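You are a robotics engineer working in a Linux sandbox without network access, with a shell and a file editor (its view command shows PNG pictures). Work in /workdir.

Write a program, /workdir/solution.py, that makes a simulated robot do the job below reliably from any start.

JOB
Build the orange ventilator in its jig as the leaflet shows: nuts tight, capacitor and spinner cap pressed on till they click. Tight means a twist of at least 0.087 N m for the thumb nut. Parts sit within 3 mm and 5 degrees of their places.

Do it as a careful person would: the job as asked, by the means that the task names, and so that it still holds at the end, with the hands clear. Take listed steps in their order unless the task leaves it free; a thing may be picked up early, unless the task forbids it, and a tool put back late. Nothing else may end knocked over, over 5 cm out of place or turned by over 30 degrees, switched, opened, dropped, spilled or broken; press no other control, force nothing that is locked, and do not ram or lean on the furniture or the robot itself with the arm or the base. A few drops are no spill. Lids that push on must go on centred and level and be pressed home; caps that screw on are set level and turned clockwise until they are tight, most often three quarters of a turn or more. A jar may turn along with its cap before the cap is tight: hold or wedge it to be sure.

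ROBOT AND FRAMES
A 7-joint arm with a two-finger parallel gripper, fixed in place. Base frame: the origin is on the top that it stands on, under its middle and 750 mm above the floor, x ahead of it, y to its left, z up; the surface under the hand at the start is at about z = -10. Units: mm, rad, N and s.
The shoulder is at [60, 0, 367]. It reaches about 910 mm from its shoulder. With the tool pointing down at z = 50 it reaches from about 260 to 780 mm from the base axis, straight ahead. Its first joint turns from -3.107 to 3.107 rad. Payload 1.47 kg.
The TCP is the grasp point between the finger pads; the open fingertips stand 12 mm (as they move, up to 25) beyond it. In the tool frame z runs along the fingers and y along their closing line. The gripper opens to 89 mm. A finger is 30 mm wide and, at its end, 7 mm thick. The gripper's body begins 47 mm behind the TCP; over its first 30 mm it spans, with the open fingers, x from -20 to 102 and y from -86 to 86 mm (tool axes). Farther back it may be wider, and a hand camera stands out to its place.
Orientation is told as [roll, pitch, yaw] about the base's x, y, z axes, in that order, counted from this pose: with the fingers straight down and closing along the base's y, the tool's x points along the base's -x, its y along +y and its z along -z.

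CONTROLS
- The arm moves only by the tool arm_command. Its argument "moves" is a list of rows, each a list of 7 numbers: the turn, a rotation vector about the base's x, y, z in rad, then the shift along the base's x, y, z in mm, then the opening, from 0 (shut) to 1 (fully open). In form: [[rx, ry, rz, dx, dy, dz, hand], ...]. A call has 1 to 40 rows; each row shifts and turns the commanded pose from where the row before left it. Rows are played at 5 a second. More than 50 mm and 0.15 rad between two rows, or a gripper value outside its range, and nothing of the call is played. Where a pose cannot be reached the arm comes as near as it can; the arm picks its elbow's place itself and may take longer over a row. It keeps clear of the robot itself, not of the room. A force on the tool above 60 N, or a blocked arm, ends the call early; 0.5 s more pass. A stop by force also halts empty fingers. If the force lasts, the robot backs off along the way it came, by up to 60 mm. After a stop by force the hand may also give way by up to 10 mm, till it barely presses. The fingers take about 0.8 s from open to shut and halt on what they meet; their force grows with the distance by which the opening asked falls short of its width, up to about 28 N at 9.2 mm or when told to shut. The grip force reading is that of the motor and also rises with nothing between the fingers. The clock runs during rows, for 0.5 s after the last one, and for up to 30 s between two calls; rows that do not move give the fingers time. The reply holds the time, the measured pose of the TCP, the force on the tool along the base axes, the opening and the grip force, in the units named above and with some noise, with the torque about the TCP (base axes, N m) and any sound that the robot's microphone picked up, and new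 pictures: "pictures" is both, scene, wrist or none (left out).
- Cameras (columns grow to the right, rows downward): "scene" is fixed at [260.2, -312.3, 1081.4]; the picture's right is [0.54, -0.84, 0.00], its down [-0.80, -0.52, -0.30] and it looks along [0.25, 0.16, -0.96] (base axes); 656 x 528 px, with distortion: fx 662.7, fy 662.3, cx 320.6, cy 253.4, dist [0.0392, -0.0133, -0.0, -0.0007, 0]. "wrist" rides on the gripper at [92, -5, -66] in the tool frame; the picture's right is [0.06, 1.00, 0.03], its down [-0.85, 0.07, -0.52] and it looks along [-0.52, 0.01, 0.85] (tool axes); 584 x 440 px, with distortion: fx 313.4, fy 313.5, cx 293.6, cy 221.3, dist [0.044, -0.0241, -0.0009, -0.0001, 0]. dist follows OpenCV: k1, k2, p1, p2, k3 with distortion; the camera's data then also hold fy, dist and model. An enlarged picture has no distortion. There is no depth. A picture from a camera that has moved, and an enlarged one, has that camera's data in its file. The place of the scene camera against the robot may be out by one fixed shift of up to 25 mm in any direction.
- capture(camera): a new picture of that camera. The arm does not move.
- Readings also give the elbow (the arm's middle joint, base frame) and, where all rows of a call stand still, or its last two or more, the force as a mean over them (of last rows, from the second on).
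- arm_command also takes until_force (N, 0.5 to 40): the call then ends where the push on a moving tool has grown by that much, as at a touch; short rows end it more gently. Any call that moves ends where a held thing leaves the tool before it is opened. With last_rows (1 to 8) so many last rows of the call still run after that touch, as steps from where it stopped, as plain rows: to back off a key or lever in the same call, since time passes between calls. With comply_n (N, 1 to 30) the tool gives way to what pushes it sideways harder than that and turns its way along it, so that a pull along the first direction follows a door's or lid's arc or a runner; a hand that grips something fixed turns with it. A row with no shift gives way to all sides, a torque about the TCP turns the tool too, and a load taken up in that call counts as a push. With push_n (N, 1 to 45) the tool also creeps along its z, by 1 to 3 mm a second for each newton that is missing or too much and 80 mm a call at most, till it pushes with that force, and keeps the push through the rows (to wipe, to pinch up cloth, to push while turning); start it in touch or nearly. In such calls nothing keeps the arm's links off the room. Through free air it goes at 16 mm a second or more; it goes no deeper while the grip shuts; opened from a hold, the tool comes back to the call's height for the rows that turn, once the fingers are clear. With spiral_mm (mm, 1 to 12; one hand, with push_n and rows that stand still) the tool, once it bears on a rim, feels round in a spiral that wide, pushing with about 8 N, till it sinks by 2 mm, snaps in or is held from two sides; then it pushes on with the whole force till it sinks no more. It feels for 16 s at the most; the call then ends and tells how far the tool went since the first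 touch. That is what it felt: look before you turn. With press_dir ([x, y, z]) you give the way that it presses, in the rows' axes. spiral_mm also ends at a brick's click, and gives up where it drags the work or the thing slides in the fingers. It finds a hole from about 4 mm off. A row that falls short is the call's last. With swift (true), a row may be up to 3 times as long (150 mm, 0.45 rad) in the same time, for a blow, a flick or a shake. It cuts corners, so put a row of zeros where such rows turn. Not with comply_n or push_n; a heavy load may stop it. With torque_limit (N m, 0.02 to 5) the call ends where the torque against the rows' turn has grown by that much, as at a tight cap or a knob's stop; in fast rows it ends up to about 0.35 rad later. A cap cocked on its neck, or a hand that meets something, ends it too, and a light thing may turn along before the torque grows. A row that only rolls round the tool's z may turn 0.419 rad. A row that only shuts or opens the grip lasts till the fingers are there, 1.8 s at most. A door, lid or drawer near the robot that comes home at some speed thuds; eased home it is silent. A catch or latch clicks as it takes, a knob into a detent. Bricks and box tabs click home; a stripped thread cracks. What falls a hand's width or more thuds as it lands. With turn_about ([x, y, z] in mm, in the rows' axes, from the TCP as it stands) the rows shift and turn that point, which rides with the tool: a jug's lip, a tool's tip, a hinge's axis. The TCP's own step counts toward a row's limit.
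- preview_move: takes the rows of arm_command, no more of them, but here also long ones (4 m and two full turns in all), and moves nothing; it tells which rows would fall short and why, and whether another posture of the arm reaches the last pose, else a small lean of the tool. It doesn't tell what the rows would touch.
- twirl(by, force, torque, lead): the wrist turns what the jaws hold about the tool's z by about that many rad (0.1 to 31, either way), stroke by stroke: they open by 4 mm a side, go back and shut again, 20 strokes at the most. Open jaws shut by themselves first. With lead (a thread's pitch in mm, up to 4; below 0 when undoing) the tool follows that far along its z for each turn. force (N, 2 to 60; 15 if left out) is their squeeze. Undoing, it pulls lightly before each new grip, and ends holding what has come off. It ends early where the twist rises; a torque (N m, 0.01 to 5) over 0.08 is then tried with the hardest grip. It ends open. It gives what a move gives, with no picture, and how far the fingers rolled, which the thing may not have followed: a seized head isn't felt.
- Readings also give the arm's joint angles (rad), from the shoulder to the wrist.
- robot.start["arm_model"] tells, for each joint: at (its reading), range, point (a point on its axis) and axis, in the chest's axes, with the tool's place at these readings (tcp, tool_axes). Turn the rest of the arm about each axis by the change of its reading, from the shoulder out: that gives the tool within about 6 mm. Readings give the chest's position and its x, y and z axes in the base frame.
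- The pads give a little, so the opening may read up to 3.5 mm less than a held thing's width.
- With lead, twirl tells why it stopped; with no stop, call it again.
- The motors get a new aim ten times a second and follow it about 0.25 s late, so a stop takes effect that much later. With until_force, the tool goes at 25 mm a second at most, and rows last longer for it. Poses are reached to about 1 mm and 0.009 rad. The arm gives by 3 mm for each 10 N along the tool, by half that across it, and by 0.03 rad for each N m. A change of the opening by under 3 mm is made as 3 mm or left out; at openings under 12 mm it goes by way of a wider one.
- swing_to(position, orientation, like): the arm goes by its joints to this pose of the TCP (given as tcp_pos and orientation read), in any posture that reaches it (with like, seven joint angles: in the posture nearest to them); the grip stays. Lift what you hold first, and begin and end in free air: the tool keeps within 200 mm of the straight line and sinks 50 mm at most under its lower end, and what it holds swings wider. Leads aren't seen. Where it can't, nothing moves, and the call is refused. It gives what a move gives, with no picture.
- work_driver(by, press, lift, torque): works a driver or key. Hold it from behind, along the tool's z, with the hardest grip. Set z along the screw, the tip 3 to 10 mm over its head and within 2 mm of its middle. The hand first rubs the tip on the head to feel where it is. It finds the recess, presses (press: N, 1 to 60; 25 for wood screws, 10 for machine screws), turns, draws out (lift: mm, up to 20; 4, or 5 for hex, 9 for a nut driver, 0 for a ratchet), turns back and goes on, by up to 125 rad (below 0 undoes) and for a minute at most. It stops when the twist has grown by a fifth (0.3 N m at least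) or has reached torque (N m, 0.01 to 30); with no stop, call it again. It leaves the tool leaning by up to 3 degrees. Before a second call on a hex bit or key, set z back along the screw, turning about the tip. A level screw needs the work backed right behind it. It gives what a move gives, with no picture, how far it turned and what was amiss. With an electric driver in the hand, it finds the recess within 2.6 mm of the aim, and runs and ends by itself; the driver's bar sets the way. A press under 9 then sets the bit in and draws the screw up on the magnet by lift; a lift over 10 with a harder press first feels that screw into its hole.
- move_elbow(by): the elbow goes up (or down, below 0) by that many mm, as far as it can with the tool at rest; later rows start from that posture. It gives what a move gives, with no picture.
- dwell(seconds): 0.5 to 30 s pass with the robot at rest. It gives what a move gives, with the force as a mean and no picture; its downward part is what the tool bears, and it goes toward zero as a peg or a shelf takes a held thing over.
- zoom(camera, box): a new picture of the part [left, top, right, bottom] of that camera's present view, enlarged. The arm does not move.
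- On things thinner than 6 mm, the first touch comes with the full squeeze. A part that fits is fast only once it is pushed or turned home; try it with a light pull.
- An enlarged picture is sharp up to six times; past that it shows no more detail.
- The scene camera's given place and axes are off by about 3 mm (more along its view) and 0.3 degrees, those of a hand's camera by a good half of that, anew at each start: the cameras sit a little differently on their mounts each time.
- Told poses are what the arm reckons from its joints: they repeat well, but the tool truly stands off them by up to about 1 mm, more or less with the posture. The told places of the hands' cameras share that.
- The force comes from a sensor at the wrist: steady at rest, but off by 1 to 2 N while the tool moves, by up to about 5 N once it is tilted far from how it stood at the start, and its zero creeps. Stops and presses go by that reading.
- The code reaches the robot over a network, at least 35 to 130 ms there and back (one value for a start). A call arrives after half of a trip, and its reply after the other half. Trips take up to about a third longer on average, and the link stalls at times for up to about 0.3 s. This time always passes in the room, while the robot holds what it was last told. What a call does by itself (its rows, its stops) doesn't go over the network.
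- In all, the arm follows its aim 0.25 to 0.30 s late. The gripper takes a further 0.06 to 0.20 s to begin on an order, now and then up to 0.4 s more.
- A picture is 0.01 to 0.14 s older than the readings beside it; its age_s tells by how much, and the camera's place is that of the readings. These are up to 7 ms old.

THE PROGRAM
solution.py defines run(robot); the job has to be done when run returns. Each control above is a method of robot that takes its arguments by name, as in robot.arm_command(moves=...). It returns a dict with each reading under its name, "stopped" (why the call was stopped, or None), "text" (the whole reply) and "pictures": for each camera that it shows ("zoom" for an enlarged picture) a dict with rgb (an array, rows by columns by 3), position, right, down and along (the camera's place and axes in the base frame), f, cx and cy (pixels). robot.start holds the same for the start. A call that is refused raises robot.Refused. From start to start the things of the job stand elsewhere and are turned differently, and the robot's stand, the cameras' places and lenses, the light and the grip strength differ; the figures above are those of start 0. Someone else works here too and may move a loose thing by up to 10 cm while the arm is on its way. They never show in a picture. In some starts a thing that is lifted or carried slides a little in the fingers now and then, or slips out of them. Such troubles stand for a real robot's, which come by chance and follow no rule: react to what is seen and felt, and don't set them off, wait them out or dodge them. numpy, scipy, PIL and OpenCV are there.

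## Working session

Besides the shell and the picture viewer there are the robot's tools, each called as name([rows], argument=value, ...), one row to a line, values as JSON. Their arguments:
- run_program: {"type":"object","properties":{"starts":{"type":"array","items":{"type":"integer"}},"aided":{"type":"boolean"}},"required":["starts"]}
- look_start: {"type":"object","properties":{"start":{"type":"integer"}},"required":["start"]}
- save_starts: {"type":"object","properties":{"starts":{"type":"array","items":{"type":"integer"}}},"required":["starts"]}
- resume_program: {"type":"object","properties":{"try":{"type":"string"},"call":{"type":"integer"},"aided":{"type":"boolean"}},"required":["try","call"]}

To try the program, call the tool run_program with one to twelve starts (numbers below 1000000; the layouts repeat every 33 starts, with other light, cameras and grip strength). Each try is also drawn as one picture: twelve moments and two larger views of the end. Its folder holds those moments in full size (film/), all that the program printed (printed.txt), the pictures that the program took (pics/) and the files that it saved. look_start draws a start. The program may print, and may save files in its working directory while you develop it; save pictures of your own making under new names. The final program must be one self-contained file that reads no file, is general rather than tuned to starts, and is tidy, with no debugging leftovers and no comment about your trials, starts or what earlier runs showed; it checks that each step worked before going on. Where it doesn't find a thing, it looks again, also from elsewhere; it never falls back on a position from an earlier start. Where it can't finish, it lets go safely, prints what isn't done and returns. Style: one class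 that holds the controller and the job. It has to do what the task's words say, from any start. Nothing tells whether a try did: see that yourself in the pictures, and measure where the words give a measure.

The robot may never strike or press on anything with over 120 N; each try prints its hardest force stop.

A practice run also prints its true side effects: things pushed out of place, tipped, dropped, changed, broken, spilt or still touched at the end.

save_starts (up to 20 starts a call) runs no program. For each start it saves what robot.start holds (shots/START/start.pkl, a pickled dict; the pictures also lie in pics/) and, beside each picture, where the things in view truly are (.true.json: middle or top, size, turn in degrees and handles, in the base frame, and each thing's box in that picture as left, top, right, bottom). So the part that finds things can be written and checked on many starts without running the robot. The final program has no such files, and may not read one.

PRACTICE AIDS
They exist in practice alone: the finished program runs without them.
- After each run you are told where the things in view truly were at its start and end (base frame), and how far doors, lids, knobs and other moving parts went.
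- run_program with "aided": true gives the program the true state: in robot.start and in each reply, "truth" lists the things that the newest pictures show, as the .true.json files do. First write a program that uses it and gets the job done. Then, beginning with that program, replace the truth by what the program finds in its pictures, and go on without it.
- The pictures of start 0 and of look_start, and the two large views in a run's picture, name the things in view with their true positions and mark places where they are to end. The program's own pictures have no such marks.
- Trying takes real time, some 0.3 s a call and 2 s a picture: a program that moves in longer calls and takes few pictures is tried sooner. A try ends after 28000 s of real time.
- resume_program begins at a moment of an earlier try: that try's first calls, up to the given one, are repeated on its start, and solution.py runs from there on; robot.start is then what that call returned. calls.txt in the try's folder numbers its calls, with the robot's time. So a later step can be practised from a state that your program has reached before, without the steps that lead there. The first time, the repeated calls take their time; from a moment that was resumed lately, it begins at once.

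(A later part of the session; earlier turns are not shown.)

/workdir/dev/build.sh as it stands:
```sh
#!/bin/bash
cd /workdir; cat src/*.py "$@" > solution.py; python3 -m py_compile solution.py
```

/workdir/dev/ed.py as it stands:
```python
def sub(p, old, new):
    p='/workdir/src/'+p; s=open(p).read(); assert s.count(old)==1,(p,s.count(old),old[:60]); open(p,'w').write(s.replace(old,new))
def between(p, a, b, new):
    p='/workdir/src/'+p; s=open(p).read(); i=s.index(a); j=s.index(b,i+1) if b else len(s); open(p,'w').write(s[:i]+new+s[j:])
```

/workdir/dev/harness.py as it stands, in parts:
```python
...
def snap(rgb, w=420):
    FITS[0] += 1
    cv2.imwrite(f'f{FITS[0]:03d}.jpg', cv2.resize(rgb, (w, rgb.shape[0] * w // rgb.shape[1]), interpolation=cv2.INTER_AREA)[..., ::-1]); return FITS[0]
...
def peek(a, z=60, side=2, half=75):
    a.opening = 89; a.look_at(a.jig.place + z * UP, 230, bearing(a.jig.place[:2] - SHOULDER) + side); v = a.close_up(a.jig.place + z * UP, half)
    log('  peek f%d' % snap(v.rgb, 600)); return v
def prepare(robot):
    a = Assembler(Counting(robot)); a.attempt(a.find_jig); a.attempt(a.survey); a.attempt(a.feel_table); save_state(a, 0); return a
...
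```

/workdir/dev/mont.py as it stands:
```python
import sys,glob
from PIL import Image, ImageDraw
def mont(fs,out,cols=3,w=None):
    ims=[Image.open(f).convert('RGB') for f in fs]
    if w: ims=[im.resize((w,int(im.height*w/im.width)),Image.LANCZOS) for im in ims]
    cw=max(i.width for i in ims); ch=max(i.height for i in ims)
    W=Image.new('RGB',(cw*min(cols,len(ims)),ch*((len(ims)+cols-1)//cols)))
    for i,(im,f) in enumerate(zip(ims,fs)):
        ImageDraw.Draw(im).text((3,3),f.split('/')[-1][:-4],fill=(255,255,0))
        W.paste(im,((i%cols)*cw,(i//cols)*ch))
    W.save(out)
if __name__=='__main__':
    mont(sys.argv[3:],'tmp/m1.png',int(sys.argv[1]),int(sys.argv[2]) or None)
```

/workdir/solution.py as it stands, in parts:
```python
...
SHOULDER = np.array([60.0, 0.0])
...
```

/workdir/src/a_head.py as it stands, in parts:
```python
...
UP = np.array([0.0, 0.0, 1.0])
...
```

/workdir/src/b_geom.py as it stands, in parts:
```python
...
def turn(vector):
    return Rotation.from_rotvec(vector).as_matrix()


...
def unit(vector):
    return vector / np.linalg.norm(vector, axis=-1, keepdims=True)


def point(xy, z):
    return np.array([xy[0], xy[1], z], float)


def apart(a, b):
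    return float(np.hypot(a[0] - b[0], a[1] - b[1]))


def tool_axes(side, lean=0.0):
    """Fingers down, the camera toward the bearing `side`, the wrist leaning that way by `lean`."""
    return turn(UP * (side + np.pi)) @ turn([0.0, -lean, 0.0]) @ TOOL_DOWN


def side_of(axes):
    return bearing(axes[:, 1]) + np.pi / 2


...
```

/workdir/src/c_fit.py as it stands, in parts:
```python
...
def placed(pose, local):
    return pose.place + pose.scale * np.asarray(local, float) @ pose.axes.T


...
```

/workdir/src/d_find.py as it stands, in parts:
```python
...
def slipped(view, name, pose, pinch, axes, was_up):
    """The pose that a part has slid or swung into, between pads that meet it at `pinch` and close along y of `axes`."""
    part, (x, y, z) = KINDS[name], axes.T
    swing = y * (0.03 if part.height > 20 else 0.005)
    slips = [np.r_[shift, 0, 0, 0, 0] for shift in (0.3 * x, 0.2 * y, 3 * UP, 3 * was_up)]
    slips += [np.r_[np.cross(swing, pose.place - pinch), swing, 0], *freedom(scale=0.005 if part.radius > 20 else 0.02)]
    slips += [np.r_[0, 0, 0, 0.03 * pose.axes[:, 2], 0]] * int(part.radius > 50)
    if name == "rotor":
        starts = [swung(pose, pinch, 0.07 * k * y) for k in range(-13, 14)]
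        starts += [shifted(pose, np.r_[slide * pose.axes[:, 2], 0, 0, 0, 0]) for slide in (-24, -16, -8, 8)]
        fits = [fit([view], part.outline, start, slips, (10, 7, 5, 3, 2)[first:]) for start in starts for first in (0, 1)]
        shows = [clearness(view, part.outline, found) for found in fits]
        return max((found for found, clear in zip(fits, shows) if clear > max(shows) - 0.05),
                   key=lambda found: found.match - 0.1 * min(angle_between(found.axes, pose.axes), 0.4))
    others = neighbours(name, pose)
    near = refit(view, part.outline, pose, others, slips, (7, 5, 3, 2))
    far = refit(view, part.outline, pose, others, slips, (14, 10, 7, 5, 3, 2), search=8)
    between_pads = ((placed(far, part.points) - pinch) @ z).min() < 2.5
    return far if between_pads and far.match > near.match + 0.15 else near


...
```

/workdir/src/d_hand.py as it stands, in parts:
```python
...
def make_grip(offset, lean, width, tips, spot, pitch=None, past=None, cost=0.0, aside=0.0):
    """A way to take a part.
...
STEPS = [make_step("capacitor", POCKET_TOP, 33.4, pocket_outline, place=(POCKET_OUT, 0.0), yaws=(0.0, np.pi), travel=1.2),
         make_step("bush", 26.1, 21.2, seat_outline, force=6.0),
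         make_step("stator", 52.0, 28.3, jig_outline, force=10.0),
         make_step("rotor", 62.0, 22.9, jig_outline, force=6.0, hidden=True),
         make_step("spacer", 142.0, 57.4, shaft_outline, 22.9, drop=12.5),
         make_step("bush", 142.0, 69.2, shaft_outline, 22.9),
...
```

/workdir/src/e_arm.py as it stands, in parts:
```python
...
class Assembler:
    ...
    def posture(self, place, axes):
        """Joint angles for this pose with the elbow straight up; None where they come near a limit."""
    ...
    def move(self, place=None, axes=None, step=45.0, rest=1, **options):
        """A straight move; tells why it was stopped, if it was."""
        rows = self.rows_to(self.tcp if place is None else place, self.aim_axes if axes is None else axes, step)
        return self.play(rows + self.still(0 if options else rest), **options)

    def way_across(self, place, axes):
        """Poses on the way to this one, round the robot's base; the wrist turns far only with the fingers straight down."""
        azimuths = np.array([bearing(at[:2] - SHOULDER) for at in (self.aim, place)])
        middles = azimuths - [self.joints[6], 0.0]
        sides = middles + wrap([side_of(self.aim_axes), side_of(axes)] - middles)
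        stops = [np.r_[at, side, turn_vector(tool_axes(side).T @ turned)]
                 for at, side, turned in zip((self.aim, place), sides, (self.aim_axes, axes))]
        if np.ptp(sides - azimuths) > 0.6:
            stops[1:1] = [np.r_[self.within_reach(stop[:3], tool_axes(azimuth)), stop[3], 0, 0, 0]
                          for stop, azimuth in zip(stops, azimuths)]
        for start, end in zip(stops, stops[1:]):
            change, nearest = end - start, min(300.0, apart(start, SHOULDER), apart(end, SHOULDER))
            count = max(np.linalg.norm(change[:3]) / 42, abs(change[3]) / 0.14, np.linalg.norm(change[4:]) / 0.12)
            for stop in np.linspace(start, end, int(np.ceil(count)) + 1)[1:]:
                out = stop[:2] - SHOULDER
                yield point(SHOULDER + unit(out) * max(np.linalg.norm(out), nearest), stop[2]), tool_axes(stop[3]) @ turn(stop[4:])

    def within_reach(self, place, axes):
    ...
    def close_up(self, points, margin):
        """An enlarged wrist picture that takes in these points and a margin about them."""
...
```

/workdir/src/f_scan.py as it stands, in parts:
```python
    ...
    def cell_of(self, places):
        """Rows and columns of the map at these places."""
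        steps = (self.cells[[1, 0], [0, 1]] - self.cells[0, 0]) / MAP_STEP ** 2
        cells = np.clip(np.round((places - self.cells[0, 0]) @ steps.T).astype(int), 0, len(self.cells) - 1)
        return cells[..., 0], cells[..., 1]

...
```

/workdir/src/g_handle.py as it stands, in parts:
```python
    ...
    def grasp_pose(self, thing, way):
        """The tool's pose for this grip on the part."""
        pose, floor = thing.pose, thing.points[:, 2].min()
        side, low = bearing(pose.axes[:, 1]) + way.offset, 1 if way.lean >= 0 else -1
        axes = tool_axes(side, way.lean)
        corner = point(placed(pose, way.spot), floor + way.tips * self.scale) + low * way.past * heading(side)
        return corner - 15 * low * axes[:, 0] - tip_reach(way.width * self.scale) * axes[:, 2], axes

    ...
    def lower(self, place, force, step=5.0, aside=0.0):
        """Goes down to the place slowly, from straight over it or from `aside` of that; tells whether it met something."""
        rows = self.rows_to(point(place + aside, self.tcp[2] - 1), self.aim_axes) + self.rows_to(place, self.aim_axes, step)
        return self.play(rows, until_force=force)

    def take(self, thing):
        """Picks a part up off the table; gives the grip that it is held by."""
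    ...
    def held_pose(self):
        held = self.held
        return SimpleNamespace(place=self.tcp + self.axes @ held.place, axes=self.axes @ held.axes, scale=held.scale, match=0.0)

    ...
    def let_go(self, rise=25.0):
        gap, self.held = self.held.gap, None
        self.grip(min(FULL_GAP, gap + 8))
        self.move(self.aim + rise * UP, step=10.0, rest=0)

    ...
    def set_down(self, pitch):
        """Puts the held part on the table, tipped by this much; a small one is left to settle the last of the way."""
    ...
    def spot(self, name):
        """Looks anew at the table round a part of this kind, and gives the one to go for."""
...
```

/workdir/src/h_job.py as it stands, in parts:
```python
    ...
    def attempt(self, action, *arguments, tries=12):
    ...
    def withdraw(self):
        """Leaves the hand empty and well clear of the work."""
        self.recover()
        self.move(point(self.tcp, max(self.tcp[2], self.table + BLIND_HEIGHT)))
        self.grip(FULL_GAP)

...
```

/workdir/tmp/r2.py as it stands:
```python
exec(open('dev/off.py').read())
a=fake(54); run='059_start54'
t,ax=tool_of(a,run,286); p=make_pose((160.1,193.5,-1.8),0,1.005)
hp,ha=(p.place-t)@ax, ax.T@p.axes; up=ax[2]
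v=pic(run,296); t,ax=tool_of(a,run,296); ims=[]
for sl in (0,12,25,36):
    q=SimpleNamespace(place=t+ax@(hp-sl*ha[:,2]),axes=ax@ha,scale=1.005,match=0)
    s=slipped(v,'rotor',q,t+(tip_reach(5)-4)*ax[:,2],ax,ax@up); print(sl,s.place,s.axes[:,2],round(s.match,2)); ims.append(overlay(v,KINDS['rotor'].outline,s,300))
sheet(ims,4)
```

View /workdir/tmp/m1.png

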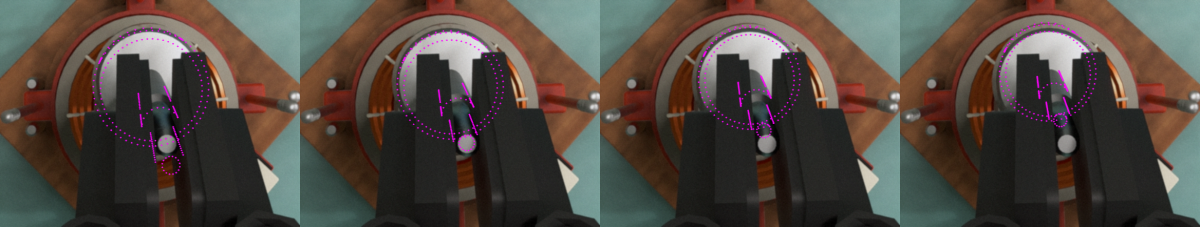

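```bash
cd /workdir && cat > /tmp/e1.py <<'E'
exec(open('/workdir/dev/ed.py').read())
sub('d_find.py','''(10, 7, 5, 3, 2)[first:]) for start in starts for first in (0, 1)]''','''(7, 5, 3, 2)) for start in starts]''')
E
python3 /tmp/e1.py; python3 tmp/r5.py | sed -e 's/  */ /g' -e 's/_start/_/' -e 's/lean //' -e 's/ c0\.[0-9]*//g' | grep -E "_(11|19|8|9) [0-9]"; python3 tmp/r2.py
cat > dev/t4.py <<'E'
@guarded
def run(robot):
    a = prepare(robot)
    a.attempt(a.fetch, 'capacitor'); a.set_down(0.0)
    thing = a.spot('capacitor')
    ways = [make_grip(o, -0.9, 16.4, 2.0, 12.2 * UP, 0.0, past=10.0) for o in (0, np.pi)]
    def fits(w):
        p, ax = a.grasp_pose(thing, w)
        return a.posture(p, ax) is not None and a.posture(p, tool_axes(side_of(ax), 0.67)) is not None
    way = max(ways, key=fits); print('fits', fits(way))
    a.best_grip = lambda t: (way, 0)
    a.take(thing); del a.best_grip
    a.move(a.aim + 40 * UP); c = placed(a.held_pose(), 12.2 * UP)
    ax = tool_axes(side_of(a.aim_axes), 0.67); a.move(c - ax @ ((c - a.tcp) @ a.axes), ax)
    a.lower(a.tcp - 70 * UP, 2.5); a.let_go(40); a.last_met['capacitor'] = point(c, a.table)
    print('upended at call', a.robot.n, 'f', snap(a.close_up(point(c, a.table + 15), 40).rgb))
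    a.attempt(a.do, STEPS[0]); peek(a, 50, 2.2, 85); a.withdraw()
E
dev/build.sh dev/harness.py dev/t4.py
```

```text
041_11 335 0.7 old m 0.55 [ 0.2 0.2 -0.2] new m0.49 [-0.1 0.4 -1. ] tilt 27.8 true 31
041_11 339 0.2 old m 0.68 [-0.3 -0.6 0.4] new m0.64 [-0.2 -0.8 1.6] tilt 3.7 true 4
045_11 250 0.7 old m 0.51 [ 1.1 0.8 -1.8] new m0.50 [-0.2 -0.2 -3.3] tilt 21.0 true 30
045_11 254 0.3 old m 0.53 [ 0.5 0.3 -0.4] new m0.45 [1.3 1.1 7.8] tilt 0.4 true 2
045_19 276 0.7 old m 0.59 [-0.1 -1.3 -0.4] new m0.57 [ 0.2 -1.3 -0.2] tilt 1.7 true 2
045_19 319 0.8 old m 0.39 [ 2.6 0.1 -3.1] new m0.37 [-1. -0.6 -4.5] tilt 0.1 true 1
045_19 350 0.0 old m 0.67 [ 0.5 -0.7 0.4] new m0.68 [ 0.6 -0.9 0.8] tilt 0.3 true 0
049_19 232 0.0 old m 0.66 [ 0.6 -0.6 0.2] new m0.73 [ 0.8 -1. 0.3] tilt 0.3 true 1
049_8 227 0.7 old m 0.66 [-1. 1. -0.] new m0.60 [ 0.3 -0.4 0.3] tilt 0.7 true 1
049_9 214 0.2 old m 0.75 [ 0.8 0.4 -0.5] new m0.77 [ 0.7 0.3 -0.4] tilt 1.2 true 1
0 [486.58 -48.45  80.7 ] [-0.14  0.    0.99] 0.42
12 [488.47 -48.56  68.05] [-0.14  0.    0.99] 0.43
25 [497.78 -48.62  52.79] [-0.2   0.01  0.98] 0.36
36 [491.83 -48.82  43.57] [-0.14  0.    0.99] 0.33
```

run_program(starts=[31,3,5], aided=true)

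```text
start 31: the program ran to its end; ended at 563 s after 315 calls; force stops 0; side effects: none; picture: runs/061_start31/film.png
truly, at the start (base frame, mm): bronze bush middle [570.0, -401.0, 3.0], turned -33.0 degrees; bronze bush middle [397.0, -340.0, 3.0], turned -28.0 degrees; wound stator middle [212.0, 52.0, 15.0], turned 58.0 degrees; motor rotor middle [240.0, -155.0, 58.0], turned 36.0 degrees; nylon spacer middle [453.0, -364.0, 2.0], turned 174.0 degrees; front shell middle [419.0, 72.0, 20.0], turned -53.0 degrees; black grommet middle [342.0, -54.0, 1.0], turned -127.0 degrees; black grommet middle [314.0, -137.0, 1.0], turned 10.0 degrees; black grommet middle [176.0, -81.0, 1.0], turned -86.0 degrees; black grommet middle [473.0, -300.0, 1.0], turned -168.0 degrees; fan impeller middle [588.0, -232.0, 7.0], turned 43.0 degrees; thumb nut middle [630.0, -335.0, 3.0], turned -94.0 degrees; thumb nut middle [333.0, -249.0, 3.0], turned 105.0 degrees; thumb nut middle [357.0, 141.0, 3.0], turned -27.0 degrees; thumb nut middle [572.0, -446.0, 3.0], turned 52.0 degrees; run capacitor middle [265.0, -50.0, 5.0], turned 131.0 degrees
truly, at the end (base frame, mm): bronze bush middle [570.0, -401.0, 3.0], turned -33.0 degrees; bronze bush middle [397.0, -340.0, 3.0], turned -28.0 degrees; wound stator middle [212.0, 52.0, 15.0], turned 58.0 degrees; motor rotor middle [240.0, -155.0, 58.0], turned 36.0 degrees; nylon spacer middle [453.0, -364.0, 2.0], turned 174.0 degrees; front shell middle [419.0, 72.0, 20.0], turned -53.0 degrees; black grommet middle [342.0, -54.0, 1.0], turned -127.0 degrees; black grommet middle [314.0, -137.0, 1.0], turned 10.0 degrees; black grommet middle [176.0, -81.0, 1.0], turned -86.0 degrees; black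 grommet middle [473.0, -300.0, 1.0], turned -168.0 degrees; fan impeller middle [588.0, -232.0, 7.0], turned 43.0 degrees; thumb nut middle [630.0, -335.0, 3.0], turned -94.0 degrees; thumb nut middle [333.0, -249.0, 3.0], turned 105.0 degrees; thumb nut middle [357.0, 141.0, 3.0], turned -27.0 degrees; thumb nut middle [572.0, -446.0, 3.0], turned 52.0 degrees; run capacitor middle [392.0, -156.0, 43.0], turned -48.0 degrees
Trying again: the capacitor is not where it was.
fits False
upended at call 178 f 26
Trying again: the capacitor slipped out of the fingers.

start 3: the program ran to its end; ended at 403 s after 228 calls; force stops 0; side effects: none; picture: runs/061_start3/film.png
truly, at the start (base frame, mm): bronze bush middle [428.0, -226.0, 3.0], turned -41.0 degrees; bronze bush middle [594.0, -240.0, 3.0], turned 41.0 degrees; wound stator middle [261.0, 201.0, 14.0], turned 70.0 degrees; motor rotor middle [359.0, -5.0, 56.0], turned 95.0 degrees; nylon spacer middle [571.0, -341.0, 2.0], turned -157.0 degrees; front shell middle [475.0, 61.0, 20.0], turned 42.0 degrees; black grommet middle [277.0, -147.0, 1.0], turned 93.0 degrees; black grommet middle [643.0, -243.0, 1.0], turned -59.0 degrees; black grommet middle [632.0, -325.0, 1.0], turned 20.0 degrees; black grommet middle [519.0, -240.0, 1.0], turned 29.0 degrees; fan impeller middle [732.0, -184.0, 7.0], turned -49.0 degrees; thumb nut middle [432.0, -307.0, 3.0], turned 157.0 degrees; thumb nut middle [380.0, -162.0, 3.0], turned -173.0 degrees; thumb nut middle [224.0, -32.0, 3.0], turned 177.0 degrees; thumb nut middle [546.0, -417.0, 3.0], turned -92.0 degrees; run capacitor middle [335.0, -214.0, 5.0], turned -6.0 degrees
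truly, at the end (base frame, mm): bronze bush middle [428.0, -226.0, 3.0], turned -41.0 degrees; bronze bush middle [594.0, -240.0, 3.0], turned 41.0 degrees; wound stator middle [261.0, 201.0, 14.0], turned 70.0 degrees; motor rotor middle [359.0, -5.0, 56.0], turned 95.0 degrees; nylon spacer middle [571.0, -341.0, 2.0], turned -157.0 degrees; front shell middle [475.0, 61.0, 20.0], turned 42.0 degrees; black grommet middle [277.0, -147.0, 1.0], turned 93.0 degrees; black grommet middle [643.0, -243.0, 1.0], turned -59.0 degrees; black grommet middle [632.0, -325.0, 1.0], turned 20.0 degrees; black grommet middle [519.0, -240.0, 1.0], turned 29.0 degrees; fan impeller middle [732.0, -184.0, 7.0], turned -49.0 degrees; thumb nut middle [432.0, -307.0, 3.0], turned 157.0 degrees; thumb nut middle [380.0, -162.0, 3.0], turned -173.0 degrees; thumb nut middle [224.0, -32.0, 3.0], turned 177.0 degrees; thumb nut middle [546.0, -417.0, 3.0], turned -92.0 degrees; run capacitor middle [487.0, -148.0, 41.0], turned 139.0 degrees
fits True
upended at call 114 f 22

start 5: the program ran to its end; ended at 482 s after 282 calls; force stops 0; side effects: none; picture: runs/061_start5/film.png
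truly, at the start (base frame, mm): bronze bush middle [624.0, -392.0, 1.0], turned -141.0 degrees; bronze bush middle [301.0, -256.0, 1.0], turned 38.0 degrees; wound stator middle [505.0, 47.0, 13.0], turned 131.0 degrees; motor rotor middle [222.0, 46.0, 53.0], turned 55.0 degrees; nylon spacer middle [395.0, -232.0, 1.0], turned 28.0 degrees; front shell middle [435.0, -45.0, 18.0], turned -56.0 degrees; black grommet middle [763.0, -315.0, 0.0], turned 17.0 degrees; black grommet middle [319.0, -200.0, 0.0], turned -137.0 degrees; black grommet middle [333.0, 4.0, 0.0], turned 53.0 degrees; black grommet middle [434.0, -273.0, 0.0], turned 57.0 degrees; fan impeller middle [668.0, -256.0, 5.0], turned -33.0 degrees; thumb nut middle [560.0, -351.0, 1.0], turned 169.0 degrees; thumb nut middle [473.0, -520.0, 1.0], turned -98.0 degrees; thumb nut middle [555.0, -320.0, 1.0], turned 29.0 degrees; thumb nut middle [279.0, 125.0, 1.0], turned 119.0 degrees; run capacitor middle [266.0, -86.0, 3.0], turned -59.0 degrees
truly, at the end (base frame, mm): bronze bush middle [624.0, -392.0, 1.0], turned -141.0 degrees; bronze bush middle [301.0, -256.0, 1.0], turned 38.0 degrees; wound stator middle [505.0, 47.0, 13.0], turned 131.0 degrees; motor rotor middle [222.0, 46.0, 53.0], turned 55.0 degrees; nylon spacer middle [395.0, -232.0, 1.0], turned 28.0 degrees; front shell middle [435.0, -45.0, 18.0], turned -56.0 degrees; black grommet middle [763.0, -315.0, 0.0], turned 17.0 degrees; black grommet middle [319.0, -200.0, 0.0], turned -137.0 degrees; black grommet middle [333.0, 4.0, 0.0], turned 53.0 degrees; black grommet middle [434.0, -273.0, 0.0], turned 57.0 degrees; fan impeller middle [668.0, -256.0, 5.0], turned -33.0 degrees; thumb nut middle [560.0, -351.0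, 1.0], turned 169.0 degrees; thumb nut middle [473.0, -520.0, 1.0], turned -98.0 degrees; thumb nut middle [555.0, -320.0, 1.0], turned 29.0 degrees; thumb nut middle [279.0, 125.0, 1.0], turned 119.0 degrees; run capacitor middle [467.0, -170.0, 39.0], turned -51.0 degrees
Trying again: the capacitor is not where it was.
fits True
upended at call 167 f 27
```

```bash
cd /workdir && for s in 31 3 5; do echo "-- $s"; grep -E "took|TROUBLE|capacitor" runs/061_start$s/log.txt | sed -e 's/  */ /g' -e 's/ at \[[^]]*\]//' -e 's/held.*//' -e 's/ s[01]\.[0-9]*//' -e 's/capacitor/C/' -e 's/ moved \[[^]]*\]//' -e 's/ turn \[[^]]*\]//'| cut -c1-110; done; python3 dev/mont.py 6 260 runs/061_start31/f026.jpg $(ls runs/061_start31/f0*.jpg | tail -1) runs/061_start3/f022.jpg $(ls runs/061_start3/f0*.jpg | tail -1) runs/061_start5/f027.jpg $(ls runs/061_start5/f0*.jpg | tail -1)
```

```text
-- 31
 id size 16 -> C 0.89
 things front shell(419,72) stator(213,52) impeller(581,-231) None(308,109) rotor(240,-155) C(265,-50,p-90) ca
 f14 measure C m0.00 true-est [68.5 71.2 0.4] tilt 90 foot -4.0
 !! TROUBLE the C is not where it was
 id size 15 -> C 0.87
 f15 measure C m0.86 true-est [ 0.6 -0.2 0.4] tilt 90 foot -4.0
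 f16 take C m0.51 true-est [-0.7 -0.1 0.4] tilt 90 foot -4.0
 took C off 0 lean 0.00 tips 2.0 pitch -1.5707963267948968 gap 25.5 
 f17 check_load C m0.65 true-est [0.4 0.7 0.9] tilt 90 foot 14.0
 f18 measure C m0.82 true-est [0.8 0.3 0.4] tilt 90 foot -4.0
 f19 take C m0.73 true-est [0.4 0.4 0.4] tilt 90 foot -4.0
 took C off -90 lean -0.96 tips 1.5 pitch 0.0 gap 35.5 
 f20 check_load C m0.65 true-est [0.5 0.1 1.1] tilt 0 foot 15.0
 f21 measure C m0.82 true-est [0. 0.7 0.2] tilt 0 foot -4.0
 f22 take C m0.55 true-est [0.7 0.4 0.3] tilt 0 foot -4.0
 took C off -90 lean 0.00 tips 10.0 pitch None gap 35.5 
 f23 check_load C m0.68 true-est [-0.1 0.2 0.9] tilt 0 foot 14.0
 f24 measure C m0.68 true-est [ 0.2 -0.4 0.2] tilt 0 foot -4.0
 f25 take C m0.78 true-est [-0.1 -0.3 0.2] tilt 0 foot -4.0
 took C off 0 lean -0.90 tips 2.0 pitch 0.0 gap 17.8 
== STEP 0 C
 id size 10 -> upended C 0.85
 f27 measure upended C m0.88 
 f28 take upended C m0.65 
 took upended C off -90 lean 0.00 tips 14.0 pitch -0.0 gap 25.5 
 f29 check_load upended C m0.71 
 f30 measure upended C m0.69 
 f31 take upended C m0.58 
 took upended C off 90 lean -0.96 tips 1.5 pitch -1.5707963267948966 gap 25.5 
 f32 check_load upended C m0.54 
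 f33 measure C m0.82 true-est [ 0.9 -0. 0.4] tilt 90 foot -4.0
 f34 measure C m0.82 true-est [-0. -0. 0.4] tilt 90 foot -4.0
 f35 take C m0.70 true-est [-0.4 0.2 0.4] tilt 90 foot -4.0
 took C off -90 lean -0.96 tips 1.5 pitch 0.0 gap 35.1 
 f36 check_load C m0.75 true-est [-0. 0.7 0.5] tilt 0 foot 14.0
 f37 measure C m0.91 true-est [0.1 0.4 0.2] tilt 0 foot -4.0
 f38 measure C m0.92 true-est [0.2 0.4 0.2] tilt 0 foot -4.0
 f39 take C m0.53 true-est [ 0.5 -0.3 0.3] tilt 0 foot -4.0
 took C off -90 lean 0.00 tips 10.0 pitch None gap 35.1 
 !! TROUBLE the C slipped out of the fingers
== STEP 0 C
 id size 13 -> C 0.82
 f40 measure C m0.89 true-est [-0.1 0.3 0.2] tilt 0 foot -4.0
 f41 take C m0.59 true-est [-0.3 0.1 0.3] tilt 0 foot -4.0
 took C off -90 lean 0.00 tips 10.0 pitch None gap 35.5 
 f42 check_load C m0.66 true-est [ 0.9 -0.3 0.2] tilt 0 foot 54.0
 put C foot 33.1 (home 33.4) aside [ 0.51 -0.81]
-- 3
 id size 19 -> C 0.91
 things front shell(474,60) impeller(734,-178) None(370,103) rotor(358,-7) C(335,-216,p-90) None(800,-347) cap
 f14 measure C m0.82 true-est [ 0.3 -0.1 0.6] tilt 90 foot -4.0
 f15 take C m0.65 true-est [ 0.7 -0.4 0.6] tilt 90 foot -4.0
 took C off -90 lean -0.96 tips 1.5 pitch 0.0 gap 34.3 
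 f16 check_load C m0.77 true-est [ 0.2 -1. 0.8] tilt 0 foot 14.0
 f17 measure C m0.82 true-est [-0.8 0.9 0.6] tilt 0 foot -4.0
 f18 take C m0.52 true-est [-0.6 0.3 0.9] tilt 0 foot -4.0
 took C off -90 lean 0.00 tips 10.0 pitch None gap 34.3 
 f19 check_load C m0.66 true-est [-0.4 0.3 1.8] tilt 0 foot 14.0
 f20 measure C m0.66 true-est [-0.3 0.2 0.5] tilt 0 foot -4.0
 f21 take C m0.70 true-est [-0.5 -0.1 0.6] tilt 0 foot -4.0
 took C off 0 lean -0.90 tips 2.0 pitch 0.0 gap 17.1 
== STEP 0 C
 id size 11 -> upended C 0.76
 f23 measure upended C m0.86 
 f24 take upended C m0.67 
 took upended C off 90 lean 0.00 tips 14.0 pitch -0.0 gap 24.8 
 f25 check_load upended C m0.76 
 f26 measure upended C m0.61 
 f27 take upended C m0.48 
 took upended C off -90 lean -0.96 tips 1.5 pitch 1.5707963267948966 gap 24.8 
 f28 check_load upended C m0.56 
 f29 measure C m0.82 true-est [-0. -0.4 0.5] tilt 90 foot -4.0
 f30 take C m0.73 true-est [0.6 0.7 0.5] tilt 90 foot -4.0
 took C off -90 lean -0.96 tips 1.5 pitch 0.0 gap 34.3 
 f31 check_load C m0.55 true-est [-0.5 -1.6 1.1] tilt 0 foot 14.0
 f32 measure C m0.82 true-est [-1.1 0.5 0.6] tilt 0 foot -4.0
 f33 take C m0.48 true-est [-0.4 0.7 0.8] tilt 0 foot -4.0
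 took C off -90 lean 0.00 tips 10.0 pitch None gap 34.3 
 f34 check_load C m0.59 true-est [-0.1 0.5 0.5] tilt 0 foot 53.0
 put C foot 33.4 (home 33.4) aside [ 0.4 -0.09]
-- 5
 id size 14 -> C 0.86
 things front shell(435,-46) None(816,-376) stator(504,45) impeller(667,-251) None(392,96) rotor(222,46) None(
 f14 measure C m0.89 true-est [-0.7 -0.2 0.5] tilt 90 foot -5.0
 f15 take C m0.57 true-est [-0.9 -0.7 0.5] tilt 90 foot -5.0
 took C off -180 lean 0.00 tips 2.0 pitch -1.5707963267948963 gap 24.0 
 f16 check_load C m0.61 true-est [0.7 0.9 1.5] tilt 90 foot 12.0
 f17 measure C m0.82 true-est [-0.4 1.4 0.5] tilt 90 foot -5.0
 f18 take C m0.74 true-est [-0.2 1.8 0.5] tilt 90 foot -5.0
 took C off -90 lean -0.96 tips 1.5 pitch 0.0 gap 33.1 
 f19 check_load C m0.68 true-est [0.4 0.4 1.6] tilt 0 foot 14.0
 f20 measure C m0.00 true-est [-51.7 58.8 0.5] tilt 0 foot -5.0
 !! TROUBLE the C is not where it was
 id size 11 -> C 0.81
 f21 measure C m0.82 true-est [0.1 1.3 0.6] tilt 0 foot -5.0
 f22 measure C m0.82 true-est [0.1 1. 0.6] tilt 0 foot -5.0
 f23 take C m0.53 true-est [-0.2 1.1 0.7] tilt 0 foot -5.0
 took C off -90 lean 0.00 tips 10.0 pitch None gap 33.1 
 f24 check_load C m0.65 true-est [-0.3 1.5 0.3] tilt 0 foot 14.0
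 f25 measure C m0.65 true-est [1.2 0.7 0.6] tilt 0 foot -5.0
 f26 take C m0.61 true-est [0.6 0.4 0.6] tilt 0 foot -5.0
 took C off 0 lean -0.90 tips 2.0 pitch 0.0 gap 16.8 
== STEP 0 C
 id size 11 -> upended C 0.94
 f28 measure upended C m0.86 
 f29 take upended C m0.64 
 took upended C off 90 lean 0.00 tips 14.0 pitch -0.0 gap 24.0 
 f30 check_load upended C m0.57 
 f31 measure upended C m0.62 
 f32 take upended C m0.48 
 took upended C off 90 lean -0.96 tips 1.5 pitch -1.5707963267948966 gap 24.5 
 f33 check_load upended C m0.56 
 f34 measure C m0.82 true-est [-0.1 0.7 0.6] tilt 90 foot -5.0
 f35 take C m0.73 true-est [0.1 1.6 0.6] tilt 90 foot -5.0
 took C off -90 lean -0.96 tips 1.5 pitch 0.0 gap 33.1 
 f36 check_load C m0.67 true-est [-0.2 -0.2 1.6] tilt 0 foot 13.0
 f37 measure C m0.82 true-est [-0.5 0.4 0.6] tilt 0 foot -5.0
 f38 take C m0.55 true-est [-0.3 -0. 0.8] tilt 0 foot -5.0
 took C off -90 lean 0.00 tips 10.0 pitch None gap 33.6 
 f39 check_load C m0.59 true-est [-0.7 1.3 0.8] tilt 0 foot 49.0
 put C foot 33.5 (home 33.4) aside [ 0.89 -0.54]
```

View /workdir/tmp/m1.png

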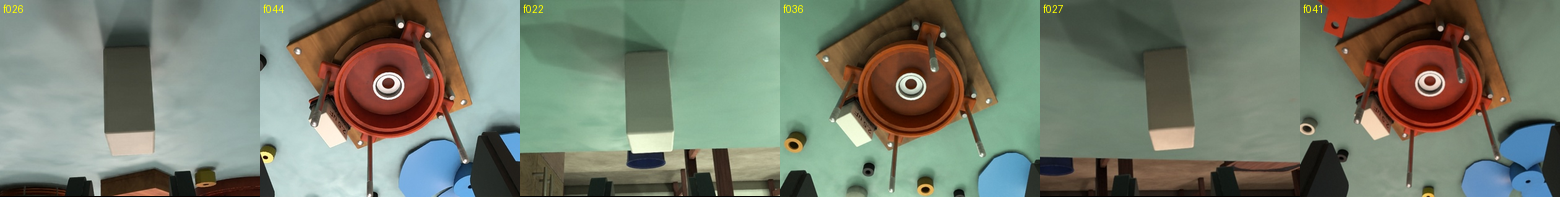

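```bash
cd /workdir && dev/build.sh && awk 'length>130 {print FILENAME":"FNR": "$0}' src/*.py; python3 - <<'E'
import ast,re,collections
s=open('/workdir/solution.py').read(); t=ast.parse(s)
words=collections.Counter(re.findall(r'[A-Za-z_]\w*',s))
names=set()
for n in ast.walk(t):
    if isinstance(n,(ast.FunctionDef,ast.ClassDef)): names.add(n.name)
    elif isinstance(n,ast.Name) and isinstance(n.ctx,ast.Store): names.add(n.id)
    elif isinstance(n,ast.alias): names.add(n.asname or n.name)
    elif isinstance(n,ast.Attribute) and isinstance(n.ctx,ast.Store): names.add(n.attr)
print('once:',[n for n in names if words[n]==1])
print(re.findall(r'print\(.*|open\(.*|truth',s))
E
cat src/a_head.py
```

```text
src/e_arm.py:134:                 yield point(SHOULDER + unit(out) * max(np.linalg.norm(out), nearest), stop[2]), tool_axes(stop[3]) @ turn(stop[4:])
src/f_scan.py:13:         mask[self.cell_of(view.eye + (points - view.eye) * (view.eye[2] - self.cells[0, 0, 2]) / (view.eye[2] - points[:, 2:]))] = 1
once: []
['print(f"Trying again: {trouble}.")', 'print("The ventilator is built.")', 'print(f"Stopped: {trouble}. Not done: {\', \'.join(step.name for step in left)}.")', 'print(f"The hand is not clear: {trouble}.")']
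"""Assembles the orange ventilator in its jig, in the order of the leaflet.

Lengths are in mm, angles in rad and forces in N, in the robot's base frame.
Sizes of parts are nominal; the kit's own scale is measured on the jig.
"""
import re
from collections import Counter
from functools import partial
from types import SimpleNamespace

import cv2
import numpy as np
from scipy import ndimage
from scipy.spatial.distance import cdist
from scipy.spatial.transform import Rotation

QUARTER = np.pi / 2
UP = np.array([0.0, 0.0, 1.0])
TOOL_DOWN = np.diag([-1.0, 1.0, -1.0])
SHOULDER = np.array([60.0, 0.0])
FULL_GAP, ARM_RADIUS = 89.0, 55.0
SIDES = np.arange(24) * np.pi / 12
BLIND_HEIGHT, TOP_HEIGHT, MID_REACH = 260.0, 330.0, 450.0
MAP_HALF, MAP_STEP = 640.0, 2.0
CARRY_COST = 0.6  # what it costs to move a part before it is taken, where a touch of the hand costs 1
HANDLED = 1.5  # the match given to a part that the hand has set down itself
UPENDED = "upended capacitor"  # on its small end, the capacitor counts as a kind of its own till it is laid flat

STUD_CIRCLE, STUD_TOP = 53.12, 104.6
POCKET_OUT, POCKET_FLOOR, POCKET_TOP = 58.0, 31.7, 37.3
NUT_TIGHT, NUT_TORQUE, PRESS_FORCE = 0.087, 0.16, 48.0
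ROTOR_PITCHES = (QUARTER, QUARTER + 0.21)
COLLAR_RADIUS, COLLAR_HEIGHT = 5.95, 2.9
CAP_RADIUS, CAP_WAIST, CAP_DOME = 14.15, 10.6, 11.9
```

```bash
cd /workdir && cat > /tmp/e1.py <<'E'
exec(open('/workdir/dev/ed.py').read())
sub('e_arm.py','''                out = stop[:2] - SHOULDER
                yield point(SHOULDER + unit(out) * max(np.linalg.norm(out), nearest), stop[2]), tool_axes(stop[3]) @ turn(stop[4:])
''','''                out = unit(stop[:2] - SHOULDER) * max(apart(stop, SHOULDER), nearest)
                yield point(SHOULDER + out, stop[2]), tool_axes(stop[3]) @ turn(stop[4:])
''')
sub('f_scan.py','''        mask[self.cell_of(view.eye + (points - view.eye) * (view.eye[2] - self.cells[0, 0, 2]) / (view.eye[2] - points[:, 2:]))] = 1
''','''        rays = points - view.eye
        mask[self.cell_of(view.eye + rays * (self.cells[0, 0, 2] - view.eye[2]) / rays[:, 2:])] = 1
''')
E
python3 /tmp/e1.py; dev/build.sh; cp solution.py tmp/final_v3.py; sed -n 36,40p src/b_geom.py
```

```text
def apart(a, b):
    return float(np.hypot(a[0] - b[0], a[1] - b[1]))
```

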